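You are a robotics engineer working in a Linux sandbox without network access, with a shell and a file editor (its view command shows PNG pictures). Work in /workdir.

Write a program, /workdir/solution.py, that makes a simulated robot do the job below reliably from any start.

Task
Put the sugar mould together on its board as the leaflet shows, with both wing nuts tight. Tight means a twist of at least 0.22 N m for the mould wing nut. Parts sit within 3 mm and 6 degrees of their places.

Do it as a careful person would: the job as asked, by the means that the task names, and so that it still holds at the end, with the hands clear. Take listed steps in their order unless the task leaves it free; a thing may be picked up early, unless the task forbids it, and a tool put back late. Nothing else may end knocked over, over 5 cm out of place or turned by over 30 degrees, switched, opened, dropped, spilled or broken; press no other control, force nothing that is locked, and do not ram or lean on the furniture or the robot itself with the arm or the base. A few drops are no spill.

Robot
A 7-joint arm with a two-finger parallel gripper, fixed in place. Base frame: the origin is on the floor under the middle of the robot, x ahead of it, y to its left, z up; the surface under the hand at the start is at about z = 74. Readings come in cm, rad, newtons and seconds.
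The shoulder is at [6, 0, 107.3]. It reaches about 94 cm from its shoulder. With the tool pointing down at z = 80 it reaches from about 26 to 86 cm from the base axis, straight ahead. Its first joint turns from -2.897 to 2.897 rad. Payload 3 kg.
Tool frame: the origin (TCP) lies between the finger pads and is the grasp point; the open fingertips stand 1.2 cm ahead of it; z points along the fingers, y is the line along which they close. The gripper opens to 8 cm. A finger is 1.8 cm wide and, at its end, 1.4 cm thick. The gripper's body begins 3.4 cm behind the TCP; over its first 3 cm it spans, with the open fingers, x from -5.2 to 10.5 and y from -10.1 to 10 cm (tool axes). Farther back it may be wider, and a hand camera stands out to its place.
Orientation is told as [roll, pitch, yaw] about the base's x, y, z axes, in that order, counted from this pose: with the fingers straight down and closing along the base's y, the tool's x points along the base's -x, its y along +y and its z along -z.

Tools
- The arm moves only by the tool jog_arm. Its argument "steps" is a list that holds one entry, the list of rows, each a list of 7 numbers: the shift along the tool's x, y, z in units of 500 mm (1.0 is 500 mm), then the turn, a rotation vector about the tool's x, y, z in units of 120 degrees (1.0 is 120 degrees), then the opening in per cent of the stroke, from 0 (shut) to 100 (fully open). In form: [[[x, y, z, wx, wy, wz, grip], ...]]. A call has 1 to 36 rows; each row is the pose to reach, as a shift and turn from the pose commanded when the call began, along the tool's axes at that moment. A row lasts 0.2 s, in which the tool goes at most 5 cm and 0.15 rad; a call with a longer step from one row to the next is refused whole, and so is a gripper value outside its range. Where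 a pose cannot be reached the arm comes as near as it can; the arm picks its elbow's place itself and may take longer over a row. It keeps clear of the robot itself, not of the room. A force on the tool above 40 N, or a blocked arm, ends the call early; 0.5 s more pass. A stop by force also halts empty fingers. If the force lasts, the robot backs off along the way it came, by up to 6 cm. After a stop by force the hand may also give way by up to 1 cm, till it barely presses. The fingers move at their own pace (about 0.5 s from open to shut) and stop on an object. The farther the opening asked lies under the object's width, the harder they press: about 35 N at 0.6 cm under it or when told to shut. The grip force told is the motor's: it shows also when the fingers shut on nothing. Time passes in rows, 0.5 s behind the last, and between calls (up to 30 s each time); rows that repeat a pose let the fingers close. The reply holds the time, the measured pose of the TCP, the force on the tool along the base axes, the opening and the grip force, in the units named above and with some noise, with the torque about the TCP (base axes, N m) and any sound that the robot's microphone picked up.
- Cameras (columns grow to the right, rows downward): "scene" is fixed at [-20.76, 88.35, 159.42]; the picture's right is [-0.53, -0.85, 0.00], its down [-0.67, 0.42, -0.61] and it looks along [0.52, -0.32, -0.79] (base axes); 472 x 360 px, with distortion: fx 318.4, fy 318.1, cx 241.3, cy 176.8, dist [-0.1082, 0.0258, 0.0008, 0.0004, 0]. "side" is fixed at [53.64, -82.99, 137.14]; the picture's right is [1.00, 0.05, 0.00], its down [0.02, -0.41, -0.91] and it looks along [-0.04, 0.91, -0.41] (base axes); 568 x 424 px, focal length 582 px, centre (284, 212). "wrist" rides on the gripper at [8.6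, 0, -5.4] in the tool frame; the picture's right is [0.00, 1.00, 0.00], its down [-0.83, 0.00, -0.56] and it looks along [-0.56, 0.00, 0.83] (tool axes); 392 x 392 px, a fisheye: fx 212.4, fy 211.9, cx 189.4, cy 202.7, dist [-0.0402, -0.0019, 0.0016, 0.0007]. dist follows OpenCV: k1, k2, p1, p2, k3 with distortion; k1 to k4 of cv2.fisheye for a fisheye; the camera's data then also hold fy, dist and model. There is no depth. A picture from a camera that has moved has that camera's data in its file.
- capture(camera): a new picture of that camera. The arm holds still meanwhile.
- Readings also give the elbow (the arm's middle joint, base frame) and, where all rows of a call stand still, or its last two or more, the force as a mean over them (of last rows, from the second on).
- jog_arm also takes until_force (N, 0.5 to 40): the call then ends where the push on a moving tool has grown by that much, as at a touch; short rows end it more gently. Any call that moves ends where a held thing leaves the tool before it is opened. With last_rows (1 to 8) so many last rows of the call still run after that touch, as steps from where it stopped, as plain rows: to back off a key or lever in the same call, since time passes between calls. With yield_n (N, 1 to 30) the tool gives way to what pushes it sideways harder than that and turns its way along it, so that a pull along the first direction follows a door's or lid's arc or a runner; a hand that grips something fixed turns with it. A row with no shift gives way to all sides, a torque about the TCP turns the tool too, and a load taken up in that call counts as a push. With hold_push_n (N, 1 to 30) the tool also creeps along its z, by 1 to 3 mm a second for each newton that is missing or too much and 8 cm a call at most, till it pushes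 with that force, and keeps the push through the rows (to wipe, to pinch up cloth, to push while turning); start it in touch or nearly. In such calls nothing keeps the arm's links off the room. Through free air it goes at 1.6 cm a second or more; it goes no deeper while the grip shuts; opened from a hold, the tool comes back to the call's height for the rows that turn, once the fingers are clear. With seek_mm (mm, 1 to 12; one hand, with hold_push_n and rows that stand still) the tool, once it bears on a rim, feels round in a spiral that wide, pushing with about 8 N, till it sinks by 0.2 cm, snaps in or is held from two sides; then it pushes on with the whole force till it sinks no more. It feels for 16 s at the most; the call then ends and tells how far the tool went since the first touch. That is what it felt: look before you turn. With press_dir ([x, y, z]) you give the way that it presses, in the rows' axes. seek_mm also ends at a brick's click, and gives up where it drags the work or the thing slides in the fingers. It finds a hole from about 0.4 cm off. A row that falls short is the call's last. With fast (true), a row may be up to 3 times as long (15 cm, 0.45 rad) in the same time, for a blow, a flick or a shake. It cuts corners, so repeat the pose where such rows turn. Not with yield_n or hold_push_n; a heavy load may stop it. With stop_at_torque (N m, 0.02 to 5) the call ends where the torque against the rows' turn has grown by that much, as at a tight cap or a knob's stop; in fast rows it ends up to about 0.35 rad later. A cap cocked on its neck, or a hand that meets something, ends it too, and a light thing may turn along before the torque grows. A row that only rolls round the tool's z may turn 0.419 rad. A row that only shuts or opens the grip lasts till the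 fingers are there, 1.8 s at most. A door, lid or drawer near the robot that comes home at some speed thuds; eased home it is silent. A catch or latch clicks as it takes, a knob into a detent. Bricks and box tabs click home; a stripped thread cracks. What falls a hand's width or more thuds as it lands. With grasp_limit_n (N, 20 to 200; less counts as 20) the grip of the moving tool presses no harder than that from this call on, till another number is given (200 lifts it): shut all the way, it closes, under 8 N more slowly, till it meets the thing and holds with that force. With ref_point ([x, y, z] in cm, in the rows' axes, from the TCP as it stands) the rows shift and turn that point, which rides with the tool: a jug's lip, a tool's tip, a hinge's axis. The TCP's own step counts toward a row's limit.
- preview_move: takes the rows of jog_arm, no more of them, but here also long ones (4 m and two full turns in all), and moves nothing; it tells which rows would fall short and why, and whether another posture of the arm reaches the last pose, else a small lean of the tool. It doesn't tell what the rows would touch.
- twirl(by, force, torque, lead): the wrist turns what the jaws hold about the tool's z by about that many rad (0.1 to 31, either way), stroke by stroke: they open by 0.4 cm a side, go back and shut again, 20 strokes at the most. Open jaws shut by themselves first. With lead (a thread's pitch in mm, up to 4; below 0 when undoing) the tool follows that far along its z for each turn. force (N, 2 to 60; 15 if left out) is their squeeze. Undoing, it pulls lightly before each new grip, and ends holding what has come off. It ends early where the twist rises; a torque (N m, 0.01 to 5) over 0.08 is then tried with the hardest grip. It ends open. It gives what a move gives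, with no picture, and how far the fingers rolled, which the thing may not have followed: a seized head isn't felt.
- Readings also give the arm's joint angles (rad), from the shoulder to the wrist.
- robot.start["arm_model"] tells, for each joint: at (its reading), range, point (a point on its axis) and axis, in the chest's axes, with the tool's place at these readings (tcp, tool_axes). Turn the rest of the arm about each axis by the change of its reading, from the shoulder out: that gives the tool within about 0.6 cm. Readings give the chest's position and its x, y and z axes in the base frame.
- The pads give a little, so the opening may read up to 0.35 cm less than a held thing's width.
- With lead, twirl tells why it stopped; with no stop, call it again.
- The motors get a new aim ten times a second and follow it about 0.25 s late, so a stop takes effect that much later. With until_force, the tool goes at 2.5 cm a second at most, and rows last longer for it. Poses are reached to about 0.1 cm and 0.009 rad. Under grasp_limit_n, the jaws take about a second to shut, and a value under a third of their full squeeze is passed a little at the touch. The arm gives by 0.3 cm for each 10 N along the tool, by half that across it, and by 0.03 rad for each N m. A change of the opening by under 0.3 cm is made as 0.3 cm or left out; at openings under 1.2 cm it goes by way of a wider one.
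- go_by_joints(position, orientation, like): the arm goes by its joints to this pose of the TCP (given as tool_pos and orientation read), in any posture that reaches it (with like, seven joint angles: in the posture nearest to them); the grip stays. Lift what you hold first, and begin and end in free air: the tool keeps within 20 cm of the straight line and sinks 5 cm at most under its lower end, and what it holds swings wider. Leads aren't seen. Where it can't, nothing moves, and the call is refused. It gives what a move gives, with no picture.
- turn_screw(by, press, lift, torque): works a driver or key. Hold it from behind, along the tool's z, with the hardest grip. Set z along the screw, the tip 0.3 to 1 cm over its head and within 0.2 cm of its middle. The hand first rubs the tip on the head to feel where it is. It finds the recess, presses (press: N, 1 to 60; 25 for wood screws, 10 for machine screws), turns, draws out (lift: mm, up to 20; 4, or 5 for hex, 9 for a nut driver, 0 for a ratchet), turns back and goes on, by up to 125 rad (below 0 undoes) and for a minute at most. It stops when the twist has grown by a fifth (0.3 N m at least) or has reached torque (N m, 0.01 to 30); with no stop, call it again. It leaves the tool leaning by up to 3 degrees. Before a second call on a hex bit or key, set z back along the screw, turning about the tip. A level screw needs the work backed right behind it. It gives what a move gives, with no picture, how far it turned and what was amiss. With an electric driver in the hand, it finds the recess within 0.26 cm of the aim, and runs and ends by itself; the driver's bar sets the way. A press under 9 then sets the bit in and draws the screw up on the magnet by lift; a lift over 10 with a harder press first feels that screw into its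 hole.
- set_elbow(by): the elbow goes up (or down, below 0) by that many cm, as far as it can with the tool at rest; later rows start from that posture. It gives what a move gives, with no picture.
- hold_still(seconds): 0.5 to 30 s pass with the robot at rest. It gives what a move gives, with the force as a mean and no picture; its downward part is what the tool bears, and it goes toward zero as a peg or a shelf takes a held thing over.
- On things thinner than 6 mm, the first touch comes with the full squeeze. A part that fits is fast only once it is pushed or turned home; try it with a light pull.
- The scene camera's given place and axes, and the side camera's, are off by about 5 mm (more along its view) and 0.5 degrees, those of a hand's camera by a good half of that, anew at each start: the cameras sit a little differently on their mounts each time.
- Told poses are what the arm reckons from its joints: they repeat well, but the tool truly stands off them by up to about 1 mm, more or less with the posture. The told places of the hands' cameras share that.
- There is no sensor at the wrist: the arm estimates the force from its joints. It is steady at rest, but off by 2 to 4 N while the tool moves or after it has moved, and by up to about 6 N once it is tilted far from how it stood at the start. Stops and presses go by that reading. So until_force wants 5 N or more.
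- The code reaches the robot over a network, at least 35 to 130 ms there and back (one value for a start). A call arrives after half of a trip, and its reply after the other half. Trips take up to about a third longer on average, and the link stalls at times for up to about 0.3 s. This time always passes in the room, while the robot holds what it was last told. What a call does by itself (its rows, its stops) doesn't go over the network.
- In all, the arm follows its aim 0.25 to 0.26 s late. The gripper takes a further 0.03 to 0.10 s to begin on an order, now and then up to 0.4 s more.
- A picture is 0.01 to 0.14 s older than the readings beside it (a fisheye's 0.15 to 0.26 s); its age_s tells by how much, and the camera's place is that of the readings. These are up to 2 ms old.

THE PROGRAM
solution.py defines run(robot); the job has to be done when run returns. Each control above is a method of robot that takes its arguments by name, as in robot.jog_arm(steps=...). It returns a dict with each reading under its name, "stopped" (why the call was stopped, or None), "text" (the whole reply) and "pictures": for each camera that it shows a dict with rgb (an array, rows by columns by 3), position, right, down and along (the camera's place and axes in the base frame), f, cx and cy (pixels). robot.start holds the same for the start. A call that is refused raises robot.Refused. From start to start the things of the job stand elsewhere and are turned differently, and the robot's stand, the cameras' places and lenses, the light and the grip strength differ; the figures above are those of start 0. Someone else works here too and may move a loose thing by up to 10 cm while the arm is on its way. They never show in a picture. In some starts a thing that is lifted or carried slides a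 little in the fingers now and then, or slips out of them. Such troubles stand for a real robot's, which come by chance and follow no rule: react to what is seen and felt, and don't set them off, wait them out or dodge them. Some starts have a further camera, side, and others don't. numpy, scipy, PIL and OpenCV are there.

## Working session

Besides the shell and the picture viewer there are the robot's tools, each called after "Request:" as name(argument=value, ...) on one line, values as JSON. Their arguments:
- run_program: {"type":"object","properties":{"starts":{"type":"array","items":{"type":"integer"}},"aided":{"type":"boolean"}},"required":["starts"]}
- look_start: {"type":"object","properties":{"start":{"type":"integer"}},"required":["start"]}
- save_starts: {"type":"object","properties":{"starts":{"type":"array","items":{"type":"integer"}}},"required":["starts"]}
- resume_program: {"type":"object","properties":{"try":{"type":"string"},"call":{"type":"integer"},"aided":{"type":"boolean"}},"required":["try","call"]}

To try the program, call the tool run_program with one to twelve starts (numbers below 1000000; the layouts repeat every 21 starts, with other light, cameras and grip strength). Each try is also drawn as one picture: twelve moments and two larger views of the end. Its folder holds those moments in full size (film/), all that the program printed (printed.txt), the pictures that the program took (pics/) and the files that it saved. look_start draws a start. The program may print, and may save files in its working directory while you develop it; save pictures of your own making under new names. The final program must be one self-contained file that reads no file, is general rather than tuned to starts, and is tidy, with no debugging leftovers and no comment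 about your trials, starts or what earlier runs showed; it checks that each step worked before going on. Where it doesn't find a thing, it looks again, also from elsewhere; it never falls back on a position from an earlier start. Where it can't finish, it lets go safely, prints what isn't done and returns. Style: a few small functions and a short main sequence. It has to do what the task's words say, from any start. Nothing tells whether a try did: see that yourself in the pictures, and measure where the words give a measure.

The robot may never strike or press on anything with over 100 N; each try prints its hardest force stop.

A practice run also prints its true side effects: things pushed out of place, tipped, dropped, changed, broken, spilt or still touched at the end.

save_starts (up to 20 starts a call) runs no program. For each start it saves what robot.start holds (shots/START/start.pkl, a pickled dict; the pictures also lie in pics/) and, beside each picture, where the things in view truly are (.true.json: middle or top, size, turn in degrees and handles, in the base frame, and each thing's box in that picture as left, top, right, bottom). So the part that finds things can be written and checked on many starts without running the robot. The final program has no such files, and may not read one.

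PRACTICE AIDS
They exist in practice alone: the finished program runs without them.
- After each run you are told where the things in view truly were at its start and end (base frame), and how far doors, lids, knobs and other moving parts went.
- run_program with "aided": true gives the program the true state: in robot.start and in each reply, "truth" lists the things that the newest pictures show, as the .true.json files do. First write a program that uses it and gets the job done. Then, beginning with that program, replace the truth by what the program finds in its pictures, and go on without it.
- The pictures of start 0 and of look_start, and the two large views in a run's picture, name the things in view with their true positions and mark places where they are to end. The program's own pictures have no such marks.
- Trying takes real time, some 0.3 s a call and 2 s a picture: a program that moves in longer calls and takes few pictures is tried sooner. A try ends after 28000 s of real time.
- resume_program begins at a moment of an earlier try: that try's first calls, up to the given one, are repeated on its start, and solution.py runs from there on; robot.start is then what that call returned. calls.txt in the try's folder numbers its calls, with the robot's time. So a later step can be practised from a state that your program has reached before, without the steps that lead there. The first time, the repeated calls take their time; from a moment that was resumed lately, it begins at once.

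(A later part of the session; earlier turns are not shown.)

```bash
cd /workdir && cat src/p6_bench.py src/p7_job.py src/p8_act.py
```

```text
# ---------------------------------------------------------------- what is known of the table

class Bench:
    def __init__(self, board):
        self.board = board
        self.seated = []                    # parts in the mould, in the board's frame
        self.loose = []                     # parts on the table
        self.others = np.empty((0, 3))      # points on the leaflet, the racks and the peg stand
        self.spots = np.empty((0, 3))       # points on the bare table, away from its edges

    def mould(self):
        return functools.reduce(lambda shape, p: shape.joined(p.kind.shape, p.pose), self.seated, BOARD)

    def obstacles(self, but=None):
        mould = np.vstack([BOARD.cloud, STUDS.cloud] + [p.cloud for p in self.seated])
        return np.vstack([apply(self.board, mould), self.others, ROBOT_FOOT] + [p.cloud for p in self.loose if p is not but])

    def free_spots(self, count):
        """Some spots, apart from each other, with room around them and in easy reach."""
        gaps = cKDTree(self.obstacles()[:, :2]).query(self.spots[:, :2])[0]
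        merit, spots = gaps.clip(0, 11) - 0.2 * abs(norm(self.spots[:, :2] - SHOULDER[:2], axis=1) - 55), []
        for _ in range(count):
            spots.append(self.spots[merit.argmax()])
            merit[norm(self.spots - spots[-1], axis=1) < 12] -= 100
        return spots

    def places_at(self, spot, part, rests):
        """The poses in which the part has room to rest at this spot."""
        shape, obstacles, table = part.kind.shape, self.obstacles(part), cKDTree(self.spots[:, :2])
        poses = [flat(*spot[:2], bearing(spot) + n * PI / 4, self.board[2, 3]) @ shape.resting(rest)
                 for rest in rests for n in range(8)]
        return [T for T in poses if table.query(apply(T, shape.corners)[:, :2])[0].max() < 2.5
                and shape.distance(apply(inv(T), obstacles)).min() > 2]

    def places(self, part):
        """Sets of poses in which the part can be laid down anew.

        A nut goes on a clamp bar: on the table it would roll till one wing tip is out of reach. A wooden part that has
        fallen over is stood on its end.
        """
        kind, bars = part.kind, [self.board @ p.pose for p in self.seated if p.kind is BARS]
        level = turn("z", -np.arctan2(part.pose[1, 2], part.pose[0, 2])) @ part.pose
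        if kind is NUTS and bars:
            yield [bar @ flat(x, 0, yaw, BAR.high[2]) @ NUT.resting(level) for bar in bars for x in both(4.9) for yaw in (0, PI)]
            return
        rests = [level] if kind.round else [turn("y", a) for a in both(PI / 2)] if top_side(part) else [shift()]
        for spot in self.free_spots(4):
            yield self.places_at(spot, part, rests)

    def take_stock(self, views):
        """Finds the loose parts and whatever else stands on the table."""
        chart = Chart(views, self.board, (-66, 66), (-23, 40))
        leaflet = find_leaflet(chart)
        on_leaflet = apply(inv(leaflet), chart.cells(0))
        free = ((abs(chart.x) > 17.5) | (abs(chart.y) > 11)) & ((abs(on_leaflet[..., 0]) > 22) | (on_leaflet[..., 1] < -1))
        self.loose = find_parts(chart, free, {k: len(k.seats) - sum(p.kind is k for p in self.seated) for k in KINDS})
        pale = chart.paint(["pale"], 1.4) * free * (chart.y > -20)
        racks = chart.cells(1.4)[::3, ::3][ndimage.binary_opening(pale > 0.5, iterations=2)[::3, ::3]]
        stand = chart.match(pale, PEG_STAND, shift(), 1)[0][1]
        bare = ndimage.binary_closing(chart.paint(["table"], 0)[::5, ::5] > 0.5, iterations=3)
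        self.spots = chart.cells(0)[::5, ::5][ndimage.binary_erosion(bare, iterations=4)]
        self.others = np.vstack([apply(leaflet, LEAFLET.cloud), racks, apply(stand, PEG_STAND.cloud)])


# ---------------------------------------------------------------- getting about

class Mishap(Exception):
    """A step did not work out."""


def lifted(T, height):
    """The pose T, raised to this height and so far drawn into reach."""
    out, rise = T[:2, 3] - SHOULDER[:2], max(0, height - T[2, 3])
    return shift(*unit(out) * np.clip(np.clip(norm(out), 36, 72) - norm(out), -rise / 2, rise / 2), rise) @ T


def clearance(arm, postures, obstacles):
    """How far the hand and its load keep from things in these postures."""
    tools, points, _ = arm.joints.forward(postures)
    opening, load = round(max(arm.opening, arm.grip), 1), arm.held
    space = min(min(room(T, opening, obstacles, wrist, TABLE + 3)) for T, wrist in zip(tools, points[:, 5]))
    for T in tools @ load.pose if load else []:
        close = obstacles[norm(obstacles - T[:3, 3], axis=1) < 20]
        space = min(space, load.kind.shape.distance(apply(inv(T), close)).min(initial=9),
                    apply(T, load.kind.shape.corners)[:, 2].min() - TABLE - 3)
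    return space


def travel(arm, goal, obstacles=np.empty((0, 3))):
    """Brings the tool to the goal: up, across by the joints, and down, by the lowest way that is clear."""
    ways = []
    for height in TABLE + np.array([12, 16, 21, 27, 34, 42, 50]):
        start, end = lifted(arm.tool, height), lifted(goal, height)
        (first,), margin_first = arm.joints.inverse([start], [arm.q])
        (last,), margin_last = arm.joints.inverse([end])
        postures = np.linspace(first, last, int((abs(last - first) * (3, 3, 3, 2, 1, 1, 1)).max() / 0.12) + 2)
        space = min(clearance(arm, postures, obstacles), 2.5) - 10 * (min(margin_first, margin_last) < 0)
        ways.append((space, start, postures, end))
        if space == 2.5:
            break
    _, start, postures, end = max(ways, key=lambda w: w[0])
    if not (arm.move(start) and arm.swing(postures, end) and arm.move(goal, goal)):
        raise Mishap("the arm was stopped on its way")


def camera_at(place, heading, pitch):
    """The tool pose that puts the wrist camera at this place, drawn into easy reach."""
    out = place[:2] - SHOULDER[:2]
    spot = SHOULDER[:2] + unit(out) * np.clip(norm(out), 30, 70)
    return flat(*spot, heading, place[2]) @ turn("y", -pitch) @ FINGERS_DOWN @ shift(-8.6, 0, 5.4)


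# ---------------------------------------------------------------- looking round

def sight_board(views, rejected):
    """The likeliest place of the board in the views, with its y axis pointing away from the robot."""
    chart = Chart(views, flat(*SHOULDER[:2]), (-80, 80), (-80, 80), 0.6)
    wood = chart.paint(["pale", "brown"], DECK) - chart.paint(["table"], DECK)
    for _, T in chart.match(wood, BOARD, shift(), 8, rim=3):
        if 30 < norm(T[:2, 3] - SHOULDER[:2]) < 75 and all(norm(T[:3, 3] - U[:3, 3]) > 8 for U in rejected):
            return T if T[:2, 1] @ (T[:2, 3] - SHOULDER[:2]) > 0 else T @ turn("z", PI)
    raise Mishap("the board was not found")


def find_board(arm):
    """Finds the board and, from pictures taken all round it, how the wrist camera truly sits on the hand."""
    pictures, rejected = arm.robot.start["pictures"], []
    overviews = [View(pictures["scene"]), View(pictures["wrist"], arm.opening)]
    for _ in range(5):
        board = sight_board(overviews, rejected)
        travel(arm, camera_at(board[:3, 3] + (0, 0, 40), bearing(board[:3, 3]), -0.35))
        overviews.append(arm.look())
        board = sight_board(overviews, rejected)
        board, share = fit(BOARD, board, overviews[-1:], (1, 1, 0.5, 0.01, 0.01, 0.05), (2, 1, 0.5, 0.2), ground=["table"])
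        if share < 0.45:
            rejected.append(board)
            continue
        views = []
        for x, heading, pitch in ((0, -1.57, 0), (9, 0, 0), (0, 0, 0.55), (-9, 0, 0), (0, 1.57, 0), (0, 3, 0), (0, 3, 0.45)):
            spot = apply(board, (x, 0, 18))
            travel(arm, flat(*spot[:2], bearing(spot) + heading, spot[2]) @ turn("y", pitch) @ FINGERS_DOWN)
            views.append(arm.look())
        board = flat(*board[:2, 3], np.arctan2(board[1, 0], board[0, 0]))
        board, share = fit(BOARD, board, views, (1, 1, 0.1, 0.002, 0.002, 0.05), (2, 1, 0.5, 0.3, 0.15, 0.06, 0.06),
                           ground=["table"], mount_spread=(0.3, 0.3, 0.3, 0.01, 0.01, 0.01))
        if share > 0.8:
            arm.mount = views[0].mount
            return board
    raise Mishap("the board was not found")


def survey(arm, bench):
    """Looks the whole table over from above."""
    arm.grip = 8.0
    heading, views = np.arctan2(bench.board[1, 1], bench.board[0, 1]), []
    back_row = [((x, 18, 34), 0) for x in (-46, -23, 0, 23, 46)]
    front_row = [((x, -10, 31), -0.26) for x in (46, 23, 0, -23, -46)]
    for place, pitch in back_row + front_row:
        travel(arm, camera_at(apply(bench.board, place), heading, pitch), bench.obstacles())
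        views.append(arm.look())
    bench.take_stock(views)


# ---------------------------------------------------------------- handling parts

GRIPPED = (0.06, 0.04, 0.02, 0.006, 0.002, 0.006)       # how far a part may lie off the pose that the grip gave it
POSTURE = (0.15, 0.15, 0.06, 0.002, 0.002, 0.005)       # how far the mould may seem to shift with the arm's posture


def lower(arm, *poses, force=9):
    """Comes down through the poses, the last bit very gently. False if something was in the way."""
    *_, before, end = arm.tool, *poses
    way = gap(end, before)
    nearly = end @ nudge(way * min(1, 0.5 / (norm(way[:3]) + 1e-6)))
    return arm.follow(line([arm.tool, *poses[:-1], nearly], 0.4) + line([nearly, end], 0.13) + [end], until_force=force)


def rolled(T, angle):
    """The pose of a lying nut after it has rolled on by this angle."""
    foot = T[:3, 3] - (0, 0, 0.8)
    return nudge(np.r_[foot, angle * T[:3, 2]]) @ shift(*-foot) @ T


def approach(arm, bench, part, grip):
    """Waits over the part and looks at it from close by. False if it lies so differently that the grip won't do."""
    kind, arm.grip = part.kind, grip.opening
    travel(arm, part.pose @ grip.wait, bench.obstacles())
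    view, others = arm.look(), [(p.kind.shape, p.pose) for p in bench.loose if p is not part]
    guesses = [rolled(part.pose, n * 0.3) for n in range(-2, 3)] if kind is NUTS else [part.pose]
    reaches = (0.8, 0.4, 0.15, 0.06) if part.pose[2, 3] < TABLE + 5 else (0.3, 0.15, 0.06)
    T, share = max((fit(kind.shape, T, [view], kind.slack, reaches, others, ("table", "pale"), True) for T in guesses),
                   key=lambda f: f[1])
    moved, part.pose = gap(part.pose, T), T
    if share < 0.45 or norm(moved[:3]) > 1.2:
        raise Mishap("the %s is no longer where it was" % kind.name)
    return norm(moved[:3]) < 0.6 and norm(moved[3:]) < 0.15


def take(arm, bench, part, grip):
    """Comes down on the part, grips and lifts it."""
    kind, tool = part.kind, part.pose @ grip.come
    if not lower(arm, part.pose @ grip.wait @ nudge(0.2 * gap(grip.wait, grip.come)), tool):
        if norm((arm.tool - tool)[:3, 3]) > 0.3:
            raise Mishap("the fingers met something beside the %s" % kind.name)
        arm.move(raised(arm.tool, 0.15))
    arm.set_grip(0)
    if abs(arm.opening + 0.1 - grip.width) > 0.45:
        raise Mishap("the fingers missed the %s" % kind.name)
    view = arm.look()
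    hold = grip.hold @ nudge(gap(tool, arm.tool) * (1, 0, 1, 0, 1, 0))
    T, _ = fit(kind.shape, arm.tool @ inv(hold), [view], kind.slide if kind.round else GRIPPED, (0.2, 0.1, 0.05))
    bench.loose.remove(part)
    arm.held = Part(kind, inv(arm.tool) @ T)
    if not arm.move(raised(arm.tool, HOVER), step=1.0):
        raise Mishap("the %s did not come up" % kind.name)


def check_hold(arm):
    """Looks how the part lies in the fingers, for it may have slid. Gives the view."""
    view, held = arm.look(), arm.held
    kind, T = held.kind, view.tool @ held.pose
    if arm.opening < 0.3:
        raise Mishap("the %s slipped out of the fingers" % kind.name)
    slid, slid_share = fit(kind.shape, T, [view], kind.slide, (0.5, 0.3, 0.3, 0.15, 0.06, 0.04))
    firm, share = fit(kind.shape, T, [view], GRIPPED, (0.2, 0.1, 0.05))
    held.pose = inv(view.tool) @ (slid if kind.round or slid_share > share + 0.12 else firm)
    return view


def locate_mould(view, bench, part):
    """Where this view has the board; the part (base frame) may hide some of it."""
    board, share = fit(bench.mould(), bench.board, [view], POSTURE, (0.3, 0.15, 0.06, 0.04), [(part.kind.shape, part.pose)])
    if share < 0.35:
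        raise Mishap("the board is no longer where it was")
    return board


def feel_in(arm, width=3):
    """Presses lightly and feels round till the held part sinks."""
    down = arm.tool[:3, :3].T @ (0, 0, -1)
    arm.follow([arm.tool] * 2, hold_push_n=8, seek_mm=width, press_dir=down.tolist())


def line_up(arm, bench, seat, height):
    """Brings the held part to this height over its seat (board's frame). Gives the seat as seen from there."""
    held = arm.held
    for _ in range(3):
        view = check_hold(arm)
        seen = locate_mould(view, bench, Part(held.kind, arm.tool @ held.pose)) @ seat
        goal, foot = raised(seen, height) @ inv(held.pose), apply(held.pose, (0, 0, held.kind.shape.low[2]))
        if norm((apply(goal, foot) - apply(arm.tool, foot))[:2]) < 0.05 and norm(gap(goal, arm.tool)[3:]) < 0.012:
            break
        arm.settle(goal, foot)
    return seen


def set_in(arm, bench, seat):
    """Lowers the held part into its seat (board's frame), lining it up at each stop."""
    held, stops = arm.held, arm.held.kind.stops

    def above(stop):
        return (arm.tool @ held.pose - seen)[2, 3] - stop

    travel(arm, bench.board @ raised(seat, stops[0]) @ inv(held.pose), bench.obstacles())
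    for stop, next_stop in zip(stops, stops[1:]):
        seen = line_up(arm, bench, seat, stop)
        lower(arm, raised(arm.tool, -above(next_stop) - 0.15 * (next_stop == stops[-1])))
        trace("down", above(next_stop), gap(raised(seen, next_stop), arm.tool @ held.pose))
        for _ in range(3):
            if above(next_stop) > 0.25:
                feel_in(arm)
                check_hold(arm)
                trace("felt", above(next_stop), gap(raised(seen, next_stop), arm.tool @ held.pose))
        if above(next_stop) > 0.3:
            arm.move(raised(arm.tool, stops[0] - above(0)), step=0.5)
            raise Mishap("the %s would not go in" % held.kind.name)


def let_go(arm, opening):
    """Opens the fingers and draws them off, first the way they point."""
    arm.set_grip(opening)
    arm.held, off = None, arm.tool @ shift(z=-2.5)
    arm.move(off, raised(off, HOVER - 2.5), step=0.8)


def set_down(arm, bench, place, opening):
    """Lays the held part down at this pose."""
    held = arm.held
    travel(arm, raised(place, 2) @ inv(held.pose), bench.obstacles())
    check_hold(arm)
    arm.settle(raised(place, 1) @ inv(held.pose), held.pose[:3, 3])
    lower(arm, raised(arm.tool, -1.1), force=7)
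    bench.loose.append(Part(held.kind, shift(*(arm.tool @ held.pose - place)[:2, 3]) @ place))
    let_go(arm, opening)


def press_home(arm, bench, top):
    """Pushes down on this point (board's frame) with the shut fingers."""
    top, arm.grip = apply(bench.board, top), 0.0
    tool = flat(*top[:2], bearing(top), top[2] + 1.2) @ FINGERS_DOWN
    travel(arm, raised(tool, 4.5), bench.obstacles())
    lower(arm, raised(tool, -0.25), force=25)
    arm.move(raised(tool, 4))


def inspect(arm, bench, part, spread):
    """Looks at a part in the mould. Gives the board's pose, the part's in the board's frame, and the share of edges seen."""
    view = arm.look()
    board = locate_mould(view, bench, Part(part.kind, bench.board @ part.pose))
    T, share = fit(part.kind.shape, board @ part.pose, [view], spread, (0.3, 0.15, 0.06, 0.04), [(bench.mould(), board)])
    return board, inv(board) @ T, share
```

```bash
cd /workdir && cat src/p9_main.py src/dev.py src/xr.py sm.py show.py t1.py plan_test.py ed.py
```

```text
# ---------------------------------------------------------------- the wing nuts

FORK, FORK_OPEN = 2.2, 5.4      # openings that take the hub between the fingers, and that clear the wings
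TWIST = 0.45                    # N m


def fork_at(seen, nut):
    """The tool's pose with a finger on either side of the hub; seen is the board's pose, nut the nut's in it."""
    return seen @ flat(*nut[:2, 3], np.arctan2(nut[1, 0], nut[0, 0]), nut[2, 3] + 1.65) @ FINGERS_DOWN


def sight_nut(arm, bench, nut):
    """Updates the height and turn of a nut on its stud. Gives the board's pose."""
    board, nut.pose, share = inspect(arm, bench, nut, (0, 0, 0.2, 0, 0, 0.2))
    trace("nut", nut.pose[2, 3] - NUTS.seats[0][2, 3], share)
    if share < 0.3:
        raise Mishap("the wing nut does not sit on its stud")
    return board


def stroke(arm, slowly):
    """Turns the nut on by its wings, as far as the wrist goes. True if it came tight on the way."""
    arm.set_grip(FORK)
    sweep = arm.joints.high[6] - 0.5 - arm.q[6]
    arm.roll(sweep, 0.14 if slowly else 0.4, stop_at_torque=TWIST)
    tight = bool(arm.reply["stopped"]) and arm.reply["finger_force"] > 6
    trace("stroke", arm.reply["finger_force"], arm.reply["moment"], arm.q[6])
    if tight:
        arm.roll(0.1, 0.04)
        trace("tight", arm.reply["finger_force"], arm.reply["moment"])
    arm.roll(-0.7)
    arm.set_grip(FORK_OPEN)
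    return tight


def screw_down(arm, bench, nut):
    """Runs a nut down its stud and tightens it. The fingers push on its wings like a fork."""
    seat, arm.grip = NUTS.seats[0][2, 3], FORK_OPEN
    forks = [fork_at(bench.board, nut.pose @ turn("z", a)) for a in (0, PI)]
    travel(arm, raised(forks[arm.joints.inverse(forks)[1].argmax()], 3), bench.obstacles())
    for _ in range(22):
        tool = fork_at(sight_nut(arm, bench, nut), nut.pose)
        back = -((gap(tool, arm.tool)[5]) % PI)
        back += PI * np.ceil((arm.joints.low[6] + 0.3 - arm.q[6] - back) / PI)
        arm.roll(back)
        tool = min(tool, tool @ turn("z", PI), key=lambda T: abs(gap(arm.tool, T)[5]))
        arm.move(tool, step=0.5)
        tight = stroke(arm, nut.pose[2, 3] < seat + 0.2)
        nut.pose = flat(*nut.pose[:2, 3], np.arctan2(*(inv(bench.board) @ arm.tool)[1::-1, 0]), max(seat, nut.pose[2, 3] - 0.06))
        if tight:
            sight_nut(arm, bench, nut)
            let_go(arm, FORK_OPEN)
            if nut.pose[2, 3] > seat + 0.15:
                raise Mishap("the wing nut jams before it is down")
            return
    raise Mishap("the wing nut does not come tight")


# ---------------------------------------------------------------- the job

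def fetch(arm, bench, kind, seat):
    """Gets a part into the fingers such that it can go to the seat. Gives the seat, turned to suit, and the grip."""
    for _ in range(8):
        part, grip, goal, direct = plan(arm.joints, bench, kind, seat)
        trace("plan", arm, bench, kind, grip, direct)
        if approach(arm, bench, part, grip):
            take(arm, bench, part, grip)
            if direct:
                return raised(inv(bench.board) @ goal, -kind.stops[-1]), grip
            set_down(arm, bench, goal, grip.opening)
    raise Mishap("the %s could not be taken the right way" % kind.name)


def install(arm, bench, kind, seat):
    """Puts one part in its seat and checks that it sits there."""
    seat, grip = fetch(arm, bench, kind, seat)
    set_in(arm, bench, seat)
    let_go(arm, release(kind, grip.width))
    part = Part(kind, seat)
    if kind is PEGS:
        press_home(arm, bench, apply(seat, (0, 0, PEG.high[2])))
    if kind is NUTS:
        part.pose = raised(seat, kind.stops[-1])
        screw_down(arm, bench, part)
    else:
        _, T, share = inspect(arm, bench, part, (0.1, 0.1, 0.05, 0.01, 0.005, 0.01 * (kind is not PEGS)))
        trace("seat", gap(seat, T), share)
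        if share < 0.45 or norm(gap(seat, T)[:3]) > 0.3:
            raise Mishap("the %s does not sit in its place" % kind.name)
    bench.seated.append(part)


def recover(arm, bench):
    """Frees the hand and looks the table over again."""
    let_go(arm, min(8.0, arm.opening + 1.5))
    survey(arm, bench)


def assemble(arm, bench):
    for kind in KINDS:
        for seat in kind.seats[sum(p.kind is kind for p in bench.seated):]:
            for tries_left in (3, 2, 1, 0):
                try:
                    install(arm, bench, kind, seat)
                    break
                except Mishap as mishap:
                    trace("mishap", arm, mishap)
                    if not tries_left:
                        raise
                    recover(arm, bench)


# ======== development hooks (not part of the final program)
import pickle, time, builtins
_out = open("log.txt", "w") if __name__ != "solution" else None
def print(*a): builtins.print(*a, file=_out, flush=True)
np.set_printoptions(precision=2, suppress=True, linewidth=200)
LOG = dict(pics=[], fits=[], calls=-1)
_look = Arm.look
def _dev_look(self):
    robot = self.robot
    class R:
        def capture(s, **k): s.r = robot.capture(**k); return s.r
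    self.robot = r = R()
    try: v = _look(self)
    finally: self.robot = robot
    LOG['calls'] = LOG.get('calls', 0) + 1
    v.index = len(LOG["pics"]); truth = r.r.get("truth"); pic = r.r["pictures"]["wrist"]
    pic.update(tool=self.tool, width=self.opening, name="", mount=self.mount, truth=truth, t=self.reply["time_s"], q=self.q)
    LOG["pics"].append(pic); return v
Arm.look = _dev_look
import warnings; warnings.simplefilter("ignore")
def six(T): return np.r_[T[:3, 3], Rotation.from_matrix(T[:3, :3]).as_euler("xyz")]
def dump():
    pickle.dump(LOG["pics"], open("pics.pkl", "wb")); pickle.dump({k: v for k, v in LOG.items() if k != "pics"}, open("log.pkl", "wb"))
_fit = fit
SHAPES = dict(BOARD=BOARD, RAIL=RAIL, BLOCK=BLOCK, SLAT=SLAT, COMB=COMB, BAR=BAR, PEG=PEG, NUT=NUT, LEAFLET=LEAFLET)
def fit(shape, T, views, *a, **k):
    U, share = _fit(shape, T, views, *a, **k)
    if len(views) == 1 and hasattr(views[0], "index"):
        name = ([n for n, s in SHAPES.items() if s is shape] + ["MOULD"])[0]
        LOG["fits"].append(dict(name=name, pic=views[0].index, T0=T, T=U, share=share, by=sys._getframe(1).f_code.co_name))
        g = gap(T, U); print("    #%d %s %s %.2f" % (views[0].index, sys._getframe(1).f_code.co_name, name, share), g[:3], np.round(g[3:] * 1000).astype(int))
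    return U, share
import sys
_note = Arm.note
def _dev_note(self, reply):
    ok = _note(self, reply); LOG["calls"] = LOG.get("calls", 0) + 1
    extra = [l for l in reply["text"].split("\n") if ":" not in l or l.split(":")[0] not in ("time_s", "tool_pos", "orientation", "contact_force", "moment", "gripper_width", "finger_force", "joint angles", "elbow", "chest position", "chest axes", "joints allow a turn about the tool's z of")]
    extra = [l[:200] for l in extra if l.strip() and not l.startswith(('mean force', 'stopped in', 'stops so far', 'taken'))]
    if not ok or extra: print("    !! t=%.1f" % reply["time_s"], str(reply['stopped'])[:70], extra, reply["contact_force"], reply["gripper_width"])
    return ok
Arm.note = _dev_note
def keep(arm, bench):
    ix = lambda L: [(KINDS.index(p.kind), p.pose) for p in L]
    LOG.setdefault("states", []).append(dict(t=arm.reply["time_s"], mount=arm.mount, bias=arm.bias, grip=arm.grip, board=bench.board, others=bench.others, spots=bench.spots, loose=ix(bench.loose), seated=ix(bench.seated)))
def restore(robot, run):
    import glob
    states = [S for f in glob.glob("/workdir/runs/%s*/log.pkl" % run) for S in pickle.load(open(f, "rb")).get("states", [])]
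    S = min(states, key=lambda S: abs(S["t"] - robot.start["time_s"])); assert abs(S["t"] - robot.start["time_s"]) < .5
    arm = Arm(robot)
    arm.mount, arm.bias, arm.grip = S["mount"], S["bias"], S["grip"]; arm.note(robot.start); LOG['calls'] = 0
    bench = Bench(S["board"]); bench.others, bench.spots = S["others"], S["spots"]
    bench.loose, bench.seated = ([Part(KINDS[k], T) for k, T in S[n]] for n in ("loose", "seated"))
    return arm, bench
def trace(what, *a):
    if what == "plan":
        arm, bench, kind, grip, direct = a; keep(arm, bench)
        print(kind.name, "cost %.1f" % grip.cost, "t", arm.reply["time_s"], "direct" if direct else "RELAY", "w", grip.width, grip.opening, grip.hold[:3, 3], grip.hold[:3, 2], "call", LOG["calls"])
    elif what == "mishap":
        arm, e = a; print("MISHAP", e, arm.reply["time_s"], arm.tool[:3, 3], arm.opening, "call", LOG["calls"]); arm.look()
    else: print("   ", what, *[x * (1, 1, 1, 1e3, 1e3, 1e3) if np.shape(x) == (6,) else "%.2f" % x if np.ndim(x) == 0 else x for x in a])


def run(robot):
    try:
        if robot.start["time_s"] > 1: arm, bench = restore(robot, RESUME)
        else: arm = Arm(robot); bench = Bench(find_board(arm)); survey(arm, bench)
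        try: assemble(arm, bench)
        except Mishap as e: builtins.print("NOT DONE", e)
        keep(arm, bench)
    finally: dump()
RESUME = "017"
"sm.py RUN: trouble summary of the tries"
import sys,glob,re
for d in sorted(glob.glob('/workdir/runs/%s*'%sys.argv[1])):
    try: L=open(d+'/log.txt').read().split('\n')
    except: continue
    out=[]; cur=''; felt={}; slid=0
    for i,l in enumerate(L):
        l=re.sub(r'\s+',' ',l).replace('[ ','[').replace(' ]',']')
        if "None ['stops so far" in l: continue
        l=re.sub(r"\['stops so far[^']*'\]",'',l)
        if ' cost ' in l:
            cur=l.split(' cost')[0].split()[-1]
            if 'RELAY' in l: felt['relay-'+cur]=felt.get('relay-'+cur,0)+1
        if l.startswith(' felt'): felt[cur]=felt.get(cur,0)+1
        m=re.match(r' seat .* ([\d.]+)$',l)
        if 'MISHAP' in l or 'set False' in l or 'NOTE' in l or (m and float(m[1])<.55) or ('!!' in l and not re.search('changed by as much|it sank and|twist',l)): out.append('   %d %s: %s'%(i+1,cur,l[:170]))
    print(d.split('/')[-1],felt); print(*out[:14],sep='\n') if out else 0
    p=open(d+'/printed.txt').read().strip()
    if p: print('   PRINTED',p[-300:])
"show.py run i j k ... [w=cm] : logged pictures with the fits drawn on"
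exec(open('d2.py').read())
run=sys.argv[1]; P=load(run); L=pickle.load(open(glob.glob(f'runs/{run}*/log.pkl')[0],'rb')); opt=dict(a.split('=') for a in sys.argv[2:] if '=' in a); ims=[]
S=dict(BOARD=BOARD,RAIL=RAIL,BLOCK=BLOCK,SLAT=SLAT,COMB=COMB,BAR=BAR,PEG=PEG,NUT=NUT)
I=[int(a) for a in sys.argv[2:] if '=' not in a]; z=float(opt.get('z',1.3))
for i in I:
    v=views([P[i]],P[i]['mount'])[0]; F=[f for f in L['fits'] if f['pic']==i and f['name'] in S] if opt.get('fit','1')=='1' else []
    if 'w' in opt:
        c=F[0]['T'][:3,3] if F and 'tcp' not in opt else apply(v.tool,(0,0,float(opt.get('tcp',2))))
        ims.append(crop(v,c,float(opt['w']),int(300*z),items=[(S[f['name']],f['T']) for f in F]))
    else:
        im=cv2.resize(gam(P[i]['rgb'][:330]),None,fx=z,fy=z,interpolation=cv2.INTER_CUBIC)
        for f in F:
            sh=S[f['name']]
            for x,y in (v.project(apply(f['T'],sh.points[outline(v,sh,f['T'])]))+.5)*z-.5: cv2.circle(im,(int(x*16),int(y*16)),12,(0,255,255),-1,cv2.LINE_AA,4)
        ims.append(im)
sheet(ims,int(opt.get('c',3)),labels=I)
exec(open('d2.py').read())
st=pickle.load(open('shots/0/start.pkl','rb'))
J=Joints(st)
def state(run,i):
    S = pickle.load(open(glob.glob("/workdir/runs/%s*/log.pkl" % run)[0], "rb"))["states"][i]
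    bench = Bench(S["board"]); bench.others, bench.spots = S["others"], S["spots"]
    bench.loose, bench.seated = ([Part(KINDS[k], T) for k, T in S[n]] for n in ("loose", "seated"))
    return bench
if sys.argv[0]=='t1.py':
  for s in (43,49,51,44,45,55,42):
    b=state('017_start%d'%s,-1)
    for seat in NUTS.seats:
        p,g,goal,direct=plan(J,b,NUTS,seat); T=p.pose@g.hold; U=goal@g.hold
        print(s,direct,'%.1f'%g.cost,'pick z,x',T[2,2].round(2),T[2,0].round(2),'set',(inv(b.board)@U)[:3,2].round(2),U[2,0].round(2)); b.loose.remove(p)
exec(open('d2.py').read())
F=pickle.load(open('found.pkl','rb'))
st=pickle.load(open('shots/0/start.pkl','rb'))
J=Joints(st)
def bench(s):
    B,o,L=F[s]; b=Bench(B); b.others=o; b.loose=[Part(KINDS[k],T) for k,T in L]
    b.spots=apply(B,box(np.arange(-60,60.),np.arange(-18,36.),[0])); return b
def where(b,p): return '%s uv %s r %.0f yaw-rel %.0f'%(p.kind.name,apply(inv(b.board),p.pose[:3,3])[:2].round(1),norm(p.pose[:2,3]-SHOULDER[:2]),np.degrees(wrap(np.arctan2(*(-p.pose[1::-1,2] if p.kind.turns>2 else p.pose[1::-1,0]))-bearing(p.pose[:3,3]))))
if __name__=='__main__':
  for s in (map(int,sys.argv[1:]) if sys.argv[1:] else F):
    b=bench(s); line=''; t=time.time()
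    for k in KINDS:
        for seat in k.seats:
            try:
                for _ in range(3):
                    p,g,goal,direct=plan(J,b,k,seat)
                    if g.cost>4: line+='\n    %.1f '%g.cost+where(b,p)
                    if direct: break
                    line+=' [%s %.1f]'%(k.name.split()[1],g.cost); p.pose=goal
            except Mishap as e: p=[p for p in b.loose if p.kind is k][0]; line+='\n    NO WAY '+where(b,p)
            b.loose.remove(p); b.seated.append(Part(k,seat))
    print(s,'%.0fs'%(time.time()-t),line,flush=True)
def sub(f,a,b,n=1):
    f='/workdir/src/'+f; s=open(f).read(); assert a in s,(f,a); open(f,'w').write(s.replace(a,b,n))
def between(f,a,b,new):
    f='/workdir/src/'+f; s=open(f).read(); i=s.index(a); j=s.index(b,i) if b else len(s); open(f,'w').write(s[:i]+new+s[j:])
```

Request:
resume_program(try="017_start43", call=521)

```text
start 43: the program ran to its end; ended at 1234 s after 308 calls; force stops 10, the hardest at 48 N; side effects: none; picture: runs/030_start43/film.png
truly, at the start (base frame, cm): side rail middle [10.8, 64.5, 75.6], turned 47.0 degrees; end block middle [74.3, 51.3, 75.4], turned -120.0 degrees; long comb middle [0.0, 76.3, 75.8], turned 30.0 degrees; red clamp bar middle [11.5, 45.3, 75.0], turned 39.0 degrees; side rail middle [8.1, 68.8, 75.6], turned 44.0 degrees; end block middle [55.5, 33.9, 75.4], turned -45.0 degrees; long comb middle [2.0, 72.8, 75.8], turned 30.0 degrees; red clamp bar middle [26.5, 28.6, 75.0], turned -143.0 degrees; cross slat middle [42.9, 22.4, 75.8], turned -45.0 degrees; cross slat middle [66.5, 7.3, 75.4], turned 164.0 degrees; cross slat middle [48.6, 16.8, 75.8], turned -45.0 degrees; cross slat middle [51.4, 13.9, 75.8], turned -45.0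 degrees; cross slat middle [43.2, 29.2, 75.4], turned -34.0 degrees; yellow locking peg middle [43.7, 6.7, 74.7], turned 48.0 degrees; yellow locking peg middle [63.6, 48.5, 74.7], turned 133.0 degrees; yellow locking peg middle [77.7, 16.2, 74.7], turned -14.0 degrees
truly, at the end (base frame, cm): side rail middle [37.0, 54.1, 77.6], turned 135.0 degrees; end block middle [40.9, 39.0, 77.8], turned 135.0 degrees; long comb middle [33.2, 50.2, 77.8], turned 135.0 degrees; red clamp bar middle [22.1, 58.0, 79.4], turned 135.0 degrees; side rail middle [25.8, 42.9, 77.6], turned -45.0 degrees; end block middle [22.0, 58.0, 77.8], turned -46.0 degrees; long comb middle [29.7, 46.8, 77.8], turned -45.0 degrees; red clamp bar middle [40.9, 38.9, 79.4], turned -45.0 degrees; cross slat middle [34.4, 45.6, 77.8], turned -45.0 degrees; cross slat middle [25.5, 54.5, 77.8], turned -45.0 degrees; cross slat middle [31.4, 48.6, 77.8], turned 135.0 degrees; cross slat middle [28.5, 51.5, 77.8], turned 135.0 degrees; cross slat middle [37.4, 42.6, 77.8], turned -45.0 degrees; yellow locking peg middle [32.6, 58.6, 77.9], turned 112.0 degrees; yellow locking peg middle [21.4, 47.4, 77.9], turned 88.0 degrees; yellow locking peg middle [41.5, 49.6, 77.9], turned 75.0 degrees
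NOT DONE no wing nut was found
```

Request:
resume_program(try="017_start49", call=546)

```text
start 49: the program ran to its end; ended at 1324 s after 312 calls; force stops 0; side effects: none; picture: runs/031_start49/film.png
truly, at the start (base frame, cm): side rail middle [52.4, 48.0, 75.6], turned -5.0 degrees; end block middle [70.5, -0.4, 75.4], turned -7.0 degrees; long comb middle [57.4, 66.1, 75.4], turned -177.0 degrees; red clamp bar middle [34.9, 32.9, 75.0], turned -14.0 degrees; side rail middle [55.0, 71.2, 75.6], turned -3.0 degrees; end block middle [69.6, -24.4, 75.4], turned 116.0 degrees; long comb middle [51.4, 55.4, 75.4], turned -178.0 degrees; red clamp bar middle [34.2, 11.3, 75.0], turned -4.0 degrees; cross slat middle [41.0, -3.3, 75.8], turned -92.0 degrees; cross slat middle [40.8, -7.3, 75.8], turned -92.0 degrees; cross slat middle [47.4, 1.8, 75.4], turned 84.0 degrees; cross slat middle [47.1, -30.2, 75.4], turned -176.0 degrees; cross slat middle [40.5, -19.3, 75.8], turned -92.0 degrees; yellow locking peg middle [56.8, -25.7, 74.7], turned 59.0 degrees; yellow locking peg middle [63.0, -10.7, 74.7], turned 92.0 degrees; yellow locking peg middle [74.0, -15.6, 74.7], turned 47.0 degrees
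truly, at the end (base frame, cm): side rail middle [59.3, 21.9, 77.6], turned 91.0 degrees; end block middle [51.3, 35.2, 77.8], turned -90.0 degrees; long comb middle [53.9, 21.8, 77.8], turned 91.0 degrees; red clamp bar middle [51.2, 35.4, 79.4], turned -89.0 degrees; side rail middle [43.5, 21.8, 77.6], turned -90.0 degrees; end block middle [51.6, 8.4, 77.8], turned 90.0 degrees; long comb middle [49.1, 21.7, 77.8], turned 91.0 degrees; red clamp bar middle [51.5, 8.4, 79.4], turned 90.0 degrees; cross slat middle [51.5, 17.6, 77.8], turned 90.0 degrees; cross slat middle [51.4, 21.8, 77.8], turned 90.0 degrees; cross slat middle [51.5, 13.4, 77.8], turned -90.0 degrees; cross slat middle [51.3, 30.2, 77.8], turned -90.0 degrees; cross slat middle [51.4, 26.0, 77.8], turned 91.0 degrees; yellow locking peg middle [59.2, 28.1, 77.9], turned -151.0 degrees; yellow locking peg middle [59.3, 15.6, 77.9], turned -119.0 degrees; yellow locking peg middle [43.5, 28.1, 77.9], turned -60.0 degrees
```

```bash
cd /workdir && grep -v "^    #" runs/030_start43/log.txt | cut -c1-220 | head -90; echo ======; grep -v "^    #" runs/031_start49/log.txt | cut -c1-200 | head -90
```

```text
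wing nut cost 0.8 t 773.3 direct w 4.1 5.6 [-0.02  0.86  1.57] [-0.11 -0.9  -0.42] call 0
    !! t=808.2 stopped in row 8: the force on the tool changed by as much as was aske [] [1.0, -0.6, 0.3] 3.93
    down 0.11 [-0.04 -0.03  0.11  1.01 -2.44 -4.3 ]
    nut 0.75 0.60
    stroke 0.30 [-0.06, 0.04, -0.05] 1.08
    nut 0.67 0.44
    stroke 0.00 [0.07, 0.01, -0.06] 1.14
    nut 0.61 0.51
    stroke 0.20 [0.01, -0.13, 0.33] 1.14
    nut 0.54 0.43
    stroke 0.70 [-0.24, -0.16, 0.07] 1.13
    nut 0.48 0.52
    stroke 0.10 [0.01, -0.12, -0.1] 1.12
    nut 0.43 0.37
    stroke 0.10 [-0.04, 0.0, -0.04] 1.14
    nut 0.35 0.31
    stroke 0.20 [-0.18, 0.06, -0.02] 1.13
    nut 0.30 0.43
    stroke 0.50 [-0.19, -0.26, -0.02] 1.13
    nut 0.24 0.36
    stroke 1.40 [0.08, 0.06, -0.15] 1.13
    nut 0.17 0.40
    stroke 0.50 [-0.19, 0.17, -0.13] 1.13
    nut 0.11 0.37
    stroke 0.60 [-0.05, -0.13, 0.19] 1.12
    nut 0.05 0.38
    stroke 0.10 [-0.14, 0.0, 0.01] 1.12
    nut -0.00 0.43
    !! t=961.0 stopped in row 8: the torque grew by the amount asked; the commanded p [] [2.1, 0.7, 1.6] 2.01
    stroke 25.50 [-0.06, 0.27, 0.81] -1.51
    tight 19.10 [-0.1, 0.08, 0.73]
    !! t=962.9 stopped in row 2: the held thing left the tool; the commanded pose is  [] [0.8, 1.1, -0.1] 2.21
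    nut 0.01 0.28
MISHAP the wing nut does not sit on its stud 964.4 [21.96 57.86 82.06] 5.41 call 122
wing nut cost 0.8 t 1010.7 direct w 4.1 5.6 [0.02 0.8  1.56] [ 0.11 -0.9  -0.42] call 166
    !! t=1058.2 stopped in row 2: the force on the tool passed its limit at 46 N (the  [] [-1.8, -5.6, 7.2] 3.93
    !! t=1061.0 stopped in row 2: the force on the tool passed its limit at 42 N (the  [] [-1.3, -5.5, 6.4] 3.93
    !! t=1063.9 stopped in row 2: the force on the tool passed its limit at 40 N (the  [] [-2.0, -4.4, 7.1] 3.93
    !! t=1067.4 stopped in row 2: the force on the tool passed its limit at 47 N (the  [] [-1.7, -6.1, 7.2] 3.93
    !! t=1070.1 stopped in row 2: the force on the tool passed its limit at 46 N (the  [] [-2.4, -5.6, 5.8] 3.93
    !! t=1072.9 stopped in row 2: the force on the tool passed its limit at 45 N (the  [] [-1.6, -5.0, 7.4] 3.93
    !! t=1076.2 stopped in row 2: the force on the tool passed its limit at 48 N (the  [] [-1.4, -4.8, 6.5] 3.93
    !! t=1078.1 stopped in row 2: the force on the tool passed its limit at 40 N (the  [] [-1.1, -6.2, 8.8] 3.93
    !! t=1080.8 stopped in row 2: the force on the tool passed its limit at 47 N (the  [] [-3.4, -5.8, 7.6] 3.93
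    !! t=1083.8 stopped in row 2: the force on the tool passed its limit at 47 N (the  [] [-1.6, -6.9, 7.0] 3.93
    !! t=1085.9 stopped in row 3: the force on the tool changed by as much as was aske [] [-1.1, -5.7, 5.4] 3.93
    down 1.62 [  0.01  -0.17   1.62 -99.18 104.83  -1.45]
    !! t=1099.0 stopped in row 2: it sank and bears again, or is held from two sides;  ['the tool went since the first touch: [-0.34, -0.4, -0.46]'] [-1.1, -2.6, 3.4] 3.93
    felt 1.20 [  -0.49   -0.17    1.2  -101.54   68.65  -12.75]
    !! t=1103.1 stopped in row 2: it sank and bears again, or is held from two sides;  ['the tool went since the first touch: [0.13, -0.17, -0.07]'] [2.1, -0.9, -1.3] 3.93
    felt 1.19 [  -0.52   -0.39    1.19 -102.76   69.42   -4.06]
    !! t=1120.3 None ['the tool went since the first touch: [0.01, -0.07, -0.29]'] [-10.1, -0.6, 7.4] 3.93
    felt 0.85 [ -0.59  -0.39   0.85 -57.31  85.15  -4.15]
MISHAP the wing nut would not go in 1121.4 [21.54 57.88 83.24] 3.93 call 221
MISHAP no wing nut was found 1165.8 [-2.29 73.63 97.52] 7.99 call 264
MISHAP no wing nut was found 1222.6 [-2.31 73.61 97.57] 7.99 call 307
======
wing nut cost 0.3 t 822.5 direct w 4.1 5.6 [-0.06  1.01  1.91] [ 0.16 -0.76 -0.62] call 0
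    down -0.04 [-0.06  0.01 -0.04  2.75  0.21 -1.43]
    nut 0.84 0.71
    stroke 1.00 [-0.34, 0.4, 0.04] 1.24
    nut 0.67 0.44
    stroke 0.40 [-0.28, 0.02, 0.1] 1.16
    nut 0.61 0.54
    stroke 0.20 [-0.2, 0.2, -0.05] 1.14
    nut 0.54 0.55
    stroke 0.40 [-0.32, 0.07, 0.11] 1.15
    nut 0.50 0.49
    stroke 0.10 [-0.19, -0.14, 0.1] 1.14
    nut 0.42 0.43
    stroke 0.50 [-0.45, 0.08, -0.02] 1.14
    nut 0.36 0.44
    stroke 0.00 [-0.23, 0.08, 0.08] 1.13
    nut 0.30 0.47
    stroke 0.10 [-0.2, 0.17, 0.08] 1.13
    nut 0.24 0.47
    stroke 0.40 [-0.17, 0.15, 0.0] 1.13
    nut 0.17 0.56
    stroke 0.60 [-0.28, 0.16, -0.01] 1.13
    nut 0.12 0.48
    stroke 1.00 [-0.31, 0.23, 0.02] 1.12
    nut 0.03 0.46
    stroke 0.20 [-0.36, 0.05, -0.06] 1.12
    nut -0.02 0.59
    !! t=1028.7 stopped in row 16: the torque grew by the amount asked; the commanded  [] [0.8, 0.0, 0.2] 3.12
    stroke 0.10 [-0.28, 0.14, -0.01] -0.53
    nut 0.03 0.55
    !! t=1036.8 stopped in row 8: the torque grew by the amount asked; the commanded p [] [0.2, -0.8, 0.2] 1.98
    stroke 4.80 [-0.13, -0.02, 0.25] -0.41
    nut 0.02 0.59
    !! t=1045.0 stopped in row 8: the torque grew by the amount asked; the commanded p [] [1.7, 0.1, -0.9] 2.09
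    stroke 9.30 [-0.11, 0.06, 0.1] -0.27
    tight 12.60 [-0.42, 0.1, 0.89]
    nut 0.01 0.48
wing nut cost 1.3 t 1053.5 RELAY w 1.45 4.2 [0.01 0.63 0.7 ] [-0.01 -1.   -0.  ] call 157
    !! t=1098.0 stopped in row 6: the force on the tool changed by as much as was aske [] [1.4, -0.4, 0.8] 1.36
wing nut cost 0.3 t 1102.0 direct w 4.1 5.6 [-0.05  0.44  1.44] [-0.16 -0.76 -0.62] call 177
wing nut cost 0.5 t 1110.8 direct w 4.1 4.9 [-0.05  0.44  1.44] [-0.16 -0.76 -0.62] call 182
    down -0.08 [ 0.01 -0.02 -0.08 -3.72  6.83  9.29]
    nut 0.77 0.51
    stroke 0.00 [-0.13, 0.06, 0.03] 1.42
    nut 0.61 0.58
    stroke 0.50 [-0.15, -0.13, 0.01] 1.30
    nut 0.55 0.47
    stroke 1.00 [-0.2, 0.0, 0.07] 1.27
    nut 0.49 0.59
    stroke 0.80 [-0.26, 0.06, 0.14] 1.25
    nut 0.42 0.61
    stroke 0.50 [-0.05, 0.1, 0.13] 1.28
    nut 0.36 0.51
    stroke 0.50 [-0.25, 0.24, 0.1] 1.24
    nut 0.29 0.59
    stroke 1.30 [-0.4, -0.06, 0.02] 1.24
    nut 0.22 0.50
    stroke 1.10 [-0.14, 0.02, 0.13] 1.27
    nut 0.16 0.64
    stroke 0.40 [-0.28, 0.06, 0.02] 1.22
    nut 0.10 0.56
    stroke 0.10 [-0.02, 0.05, 0.06] 1.23
    nut 0.05 0.61
    stroke 0.90 [-0.24, 0.22, 0.09] 1.21
    nut -0.01 0.49
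    stroke 1.70 [-0.21, 0.2, 0.07] 1.24
    nut -0.07 0.62
    !! t=1305.1 stopped in row 25: the torque grew by the amount asked; the commanded  [] [0.5, -0.3, 0.6] 3.04
    stroke 0.00 [-0.24, -0.01, -0.1] 0.57
    nut -0.09 0.49
    !! t=1315.2 stopped in row 9: the torque grew by the amount asked; the commanded p [] [0.3, 0.5, 0.3] 2.05
    stroke 21.40 [-0.27, 0.0, 0.62] -2.13
    tight 16.20 [0.02, -0.22, 0.6]
    !! t=1317.8 stopped in row 2: the held thing left the tool; the commanded pose is  [] [0.4, -1.0, 0.7] 2.22
    nut 0.02 0.32
```

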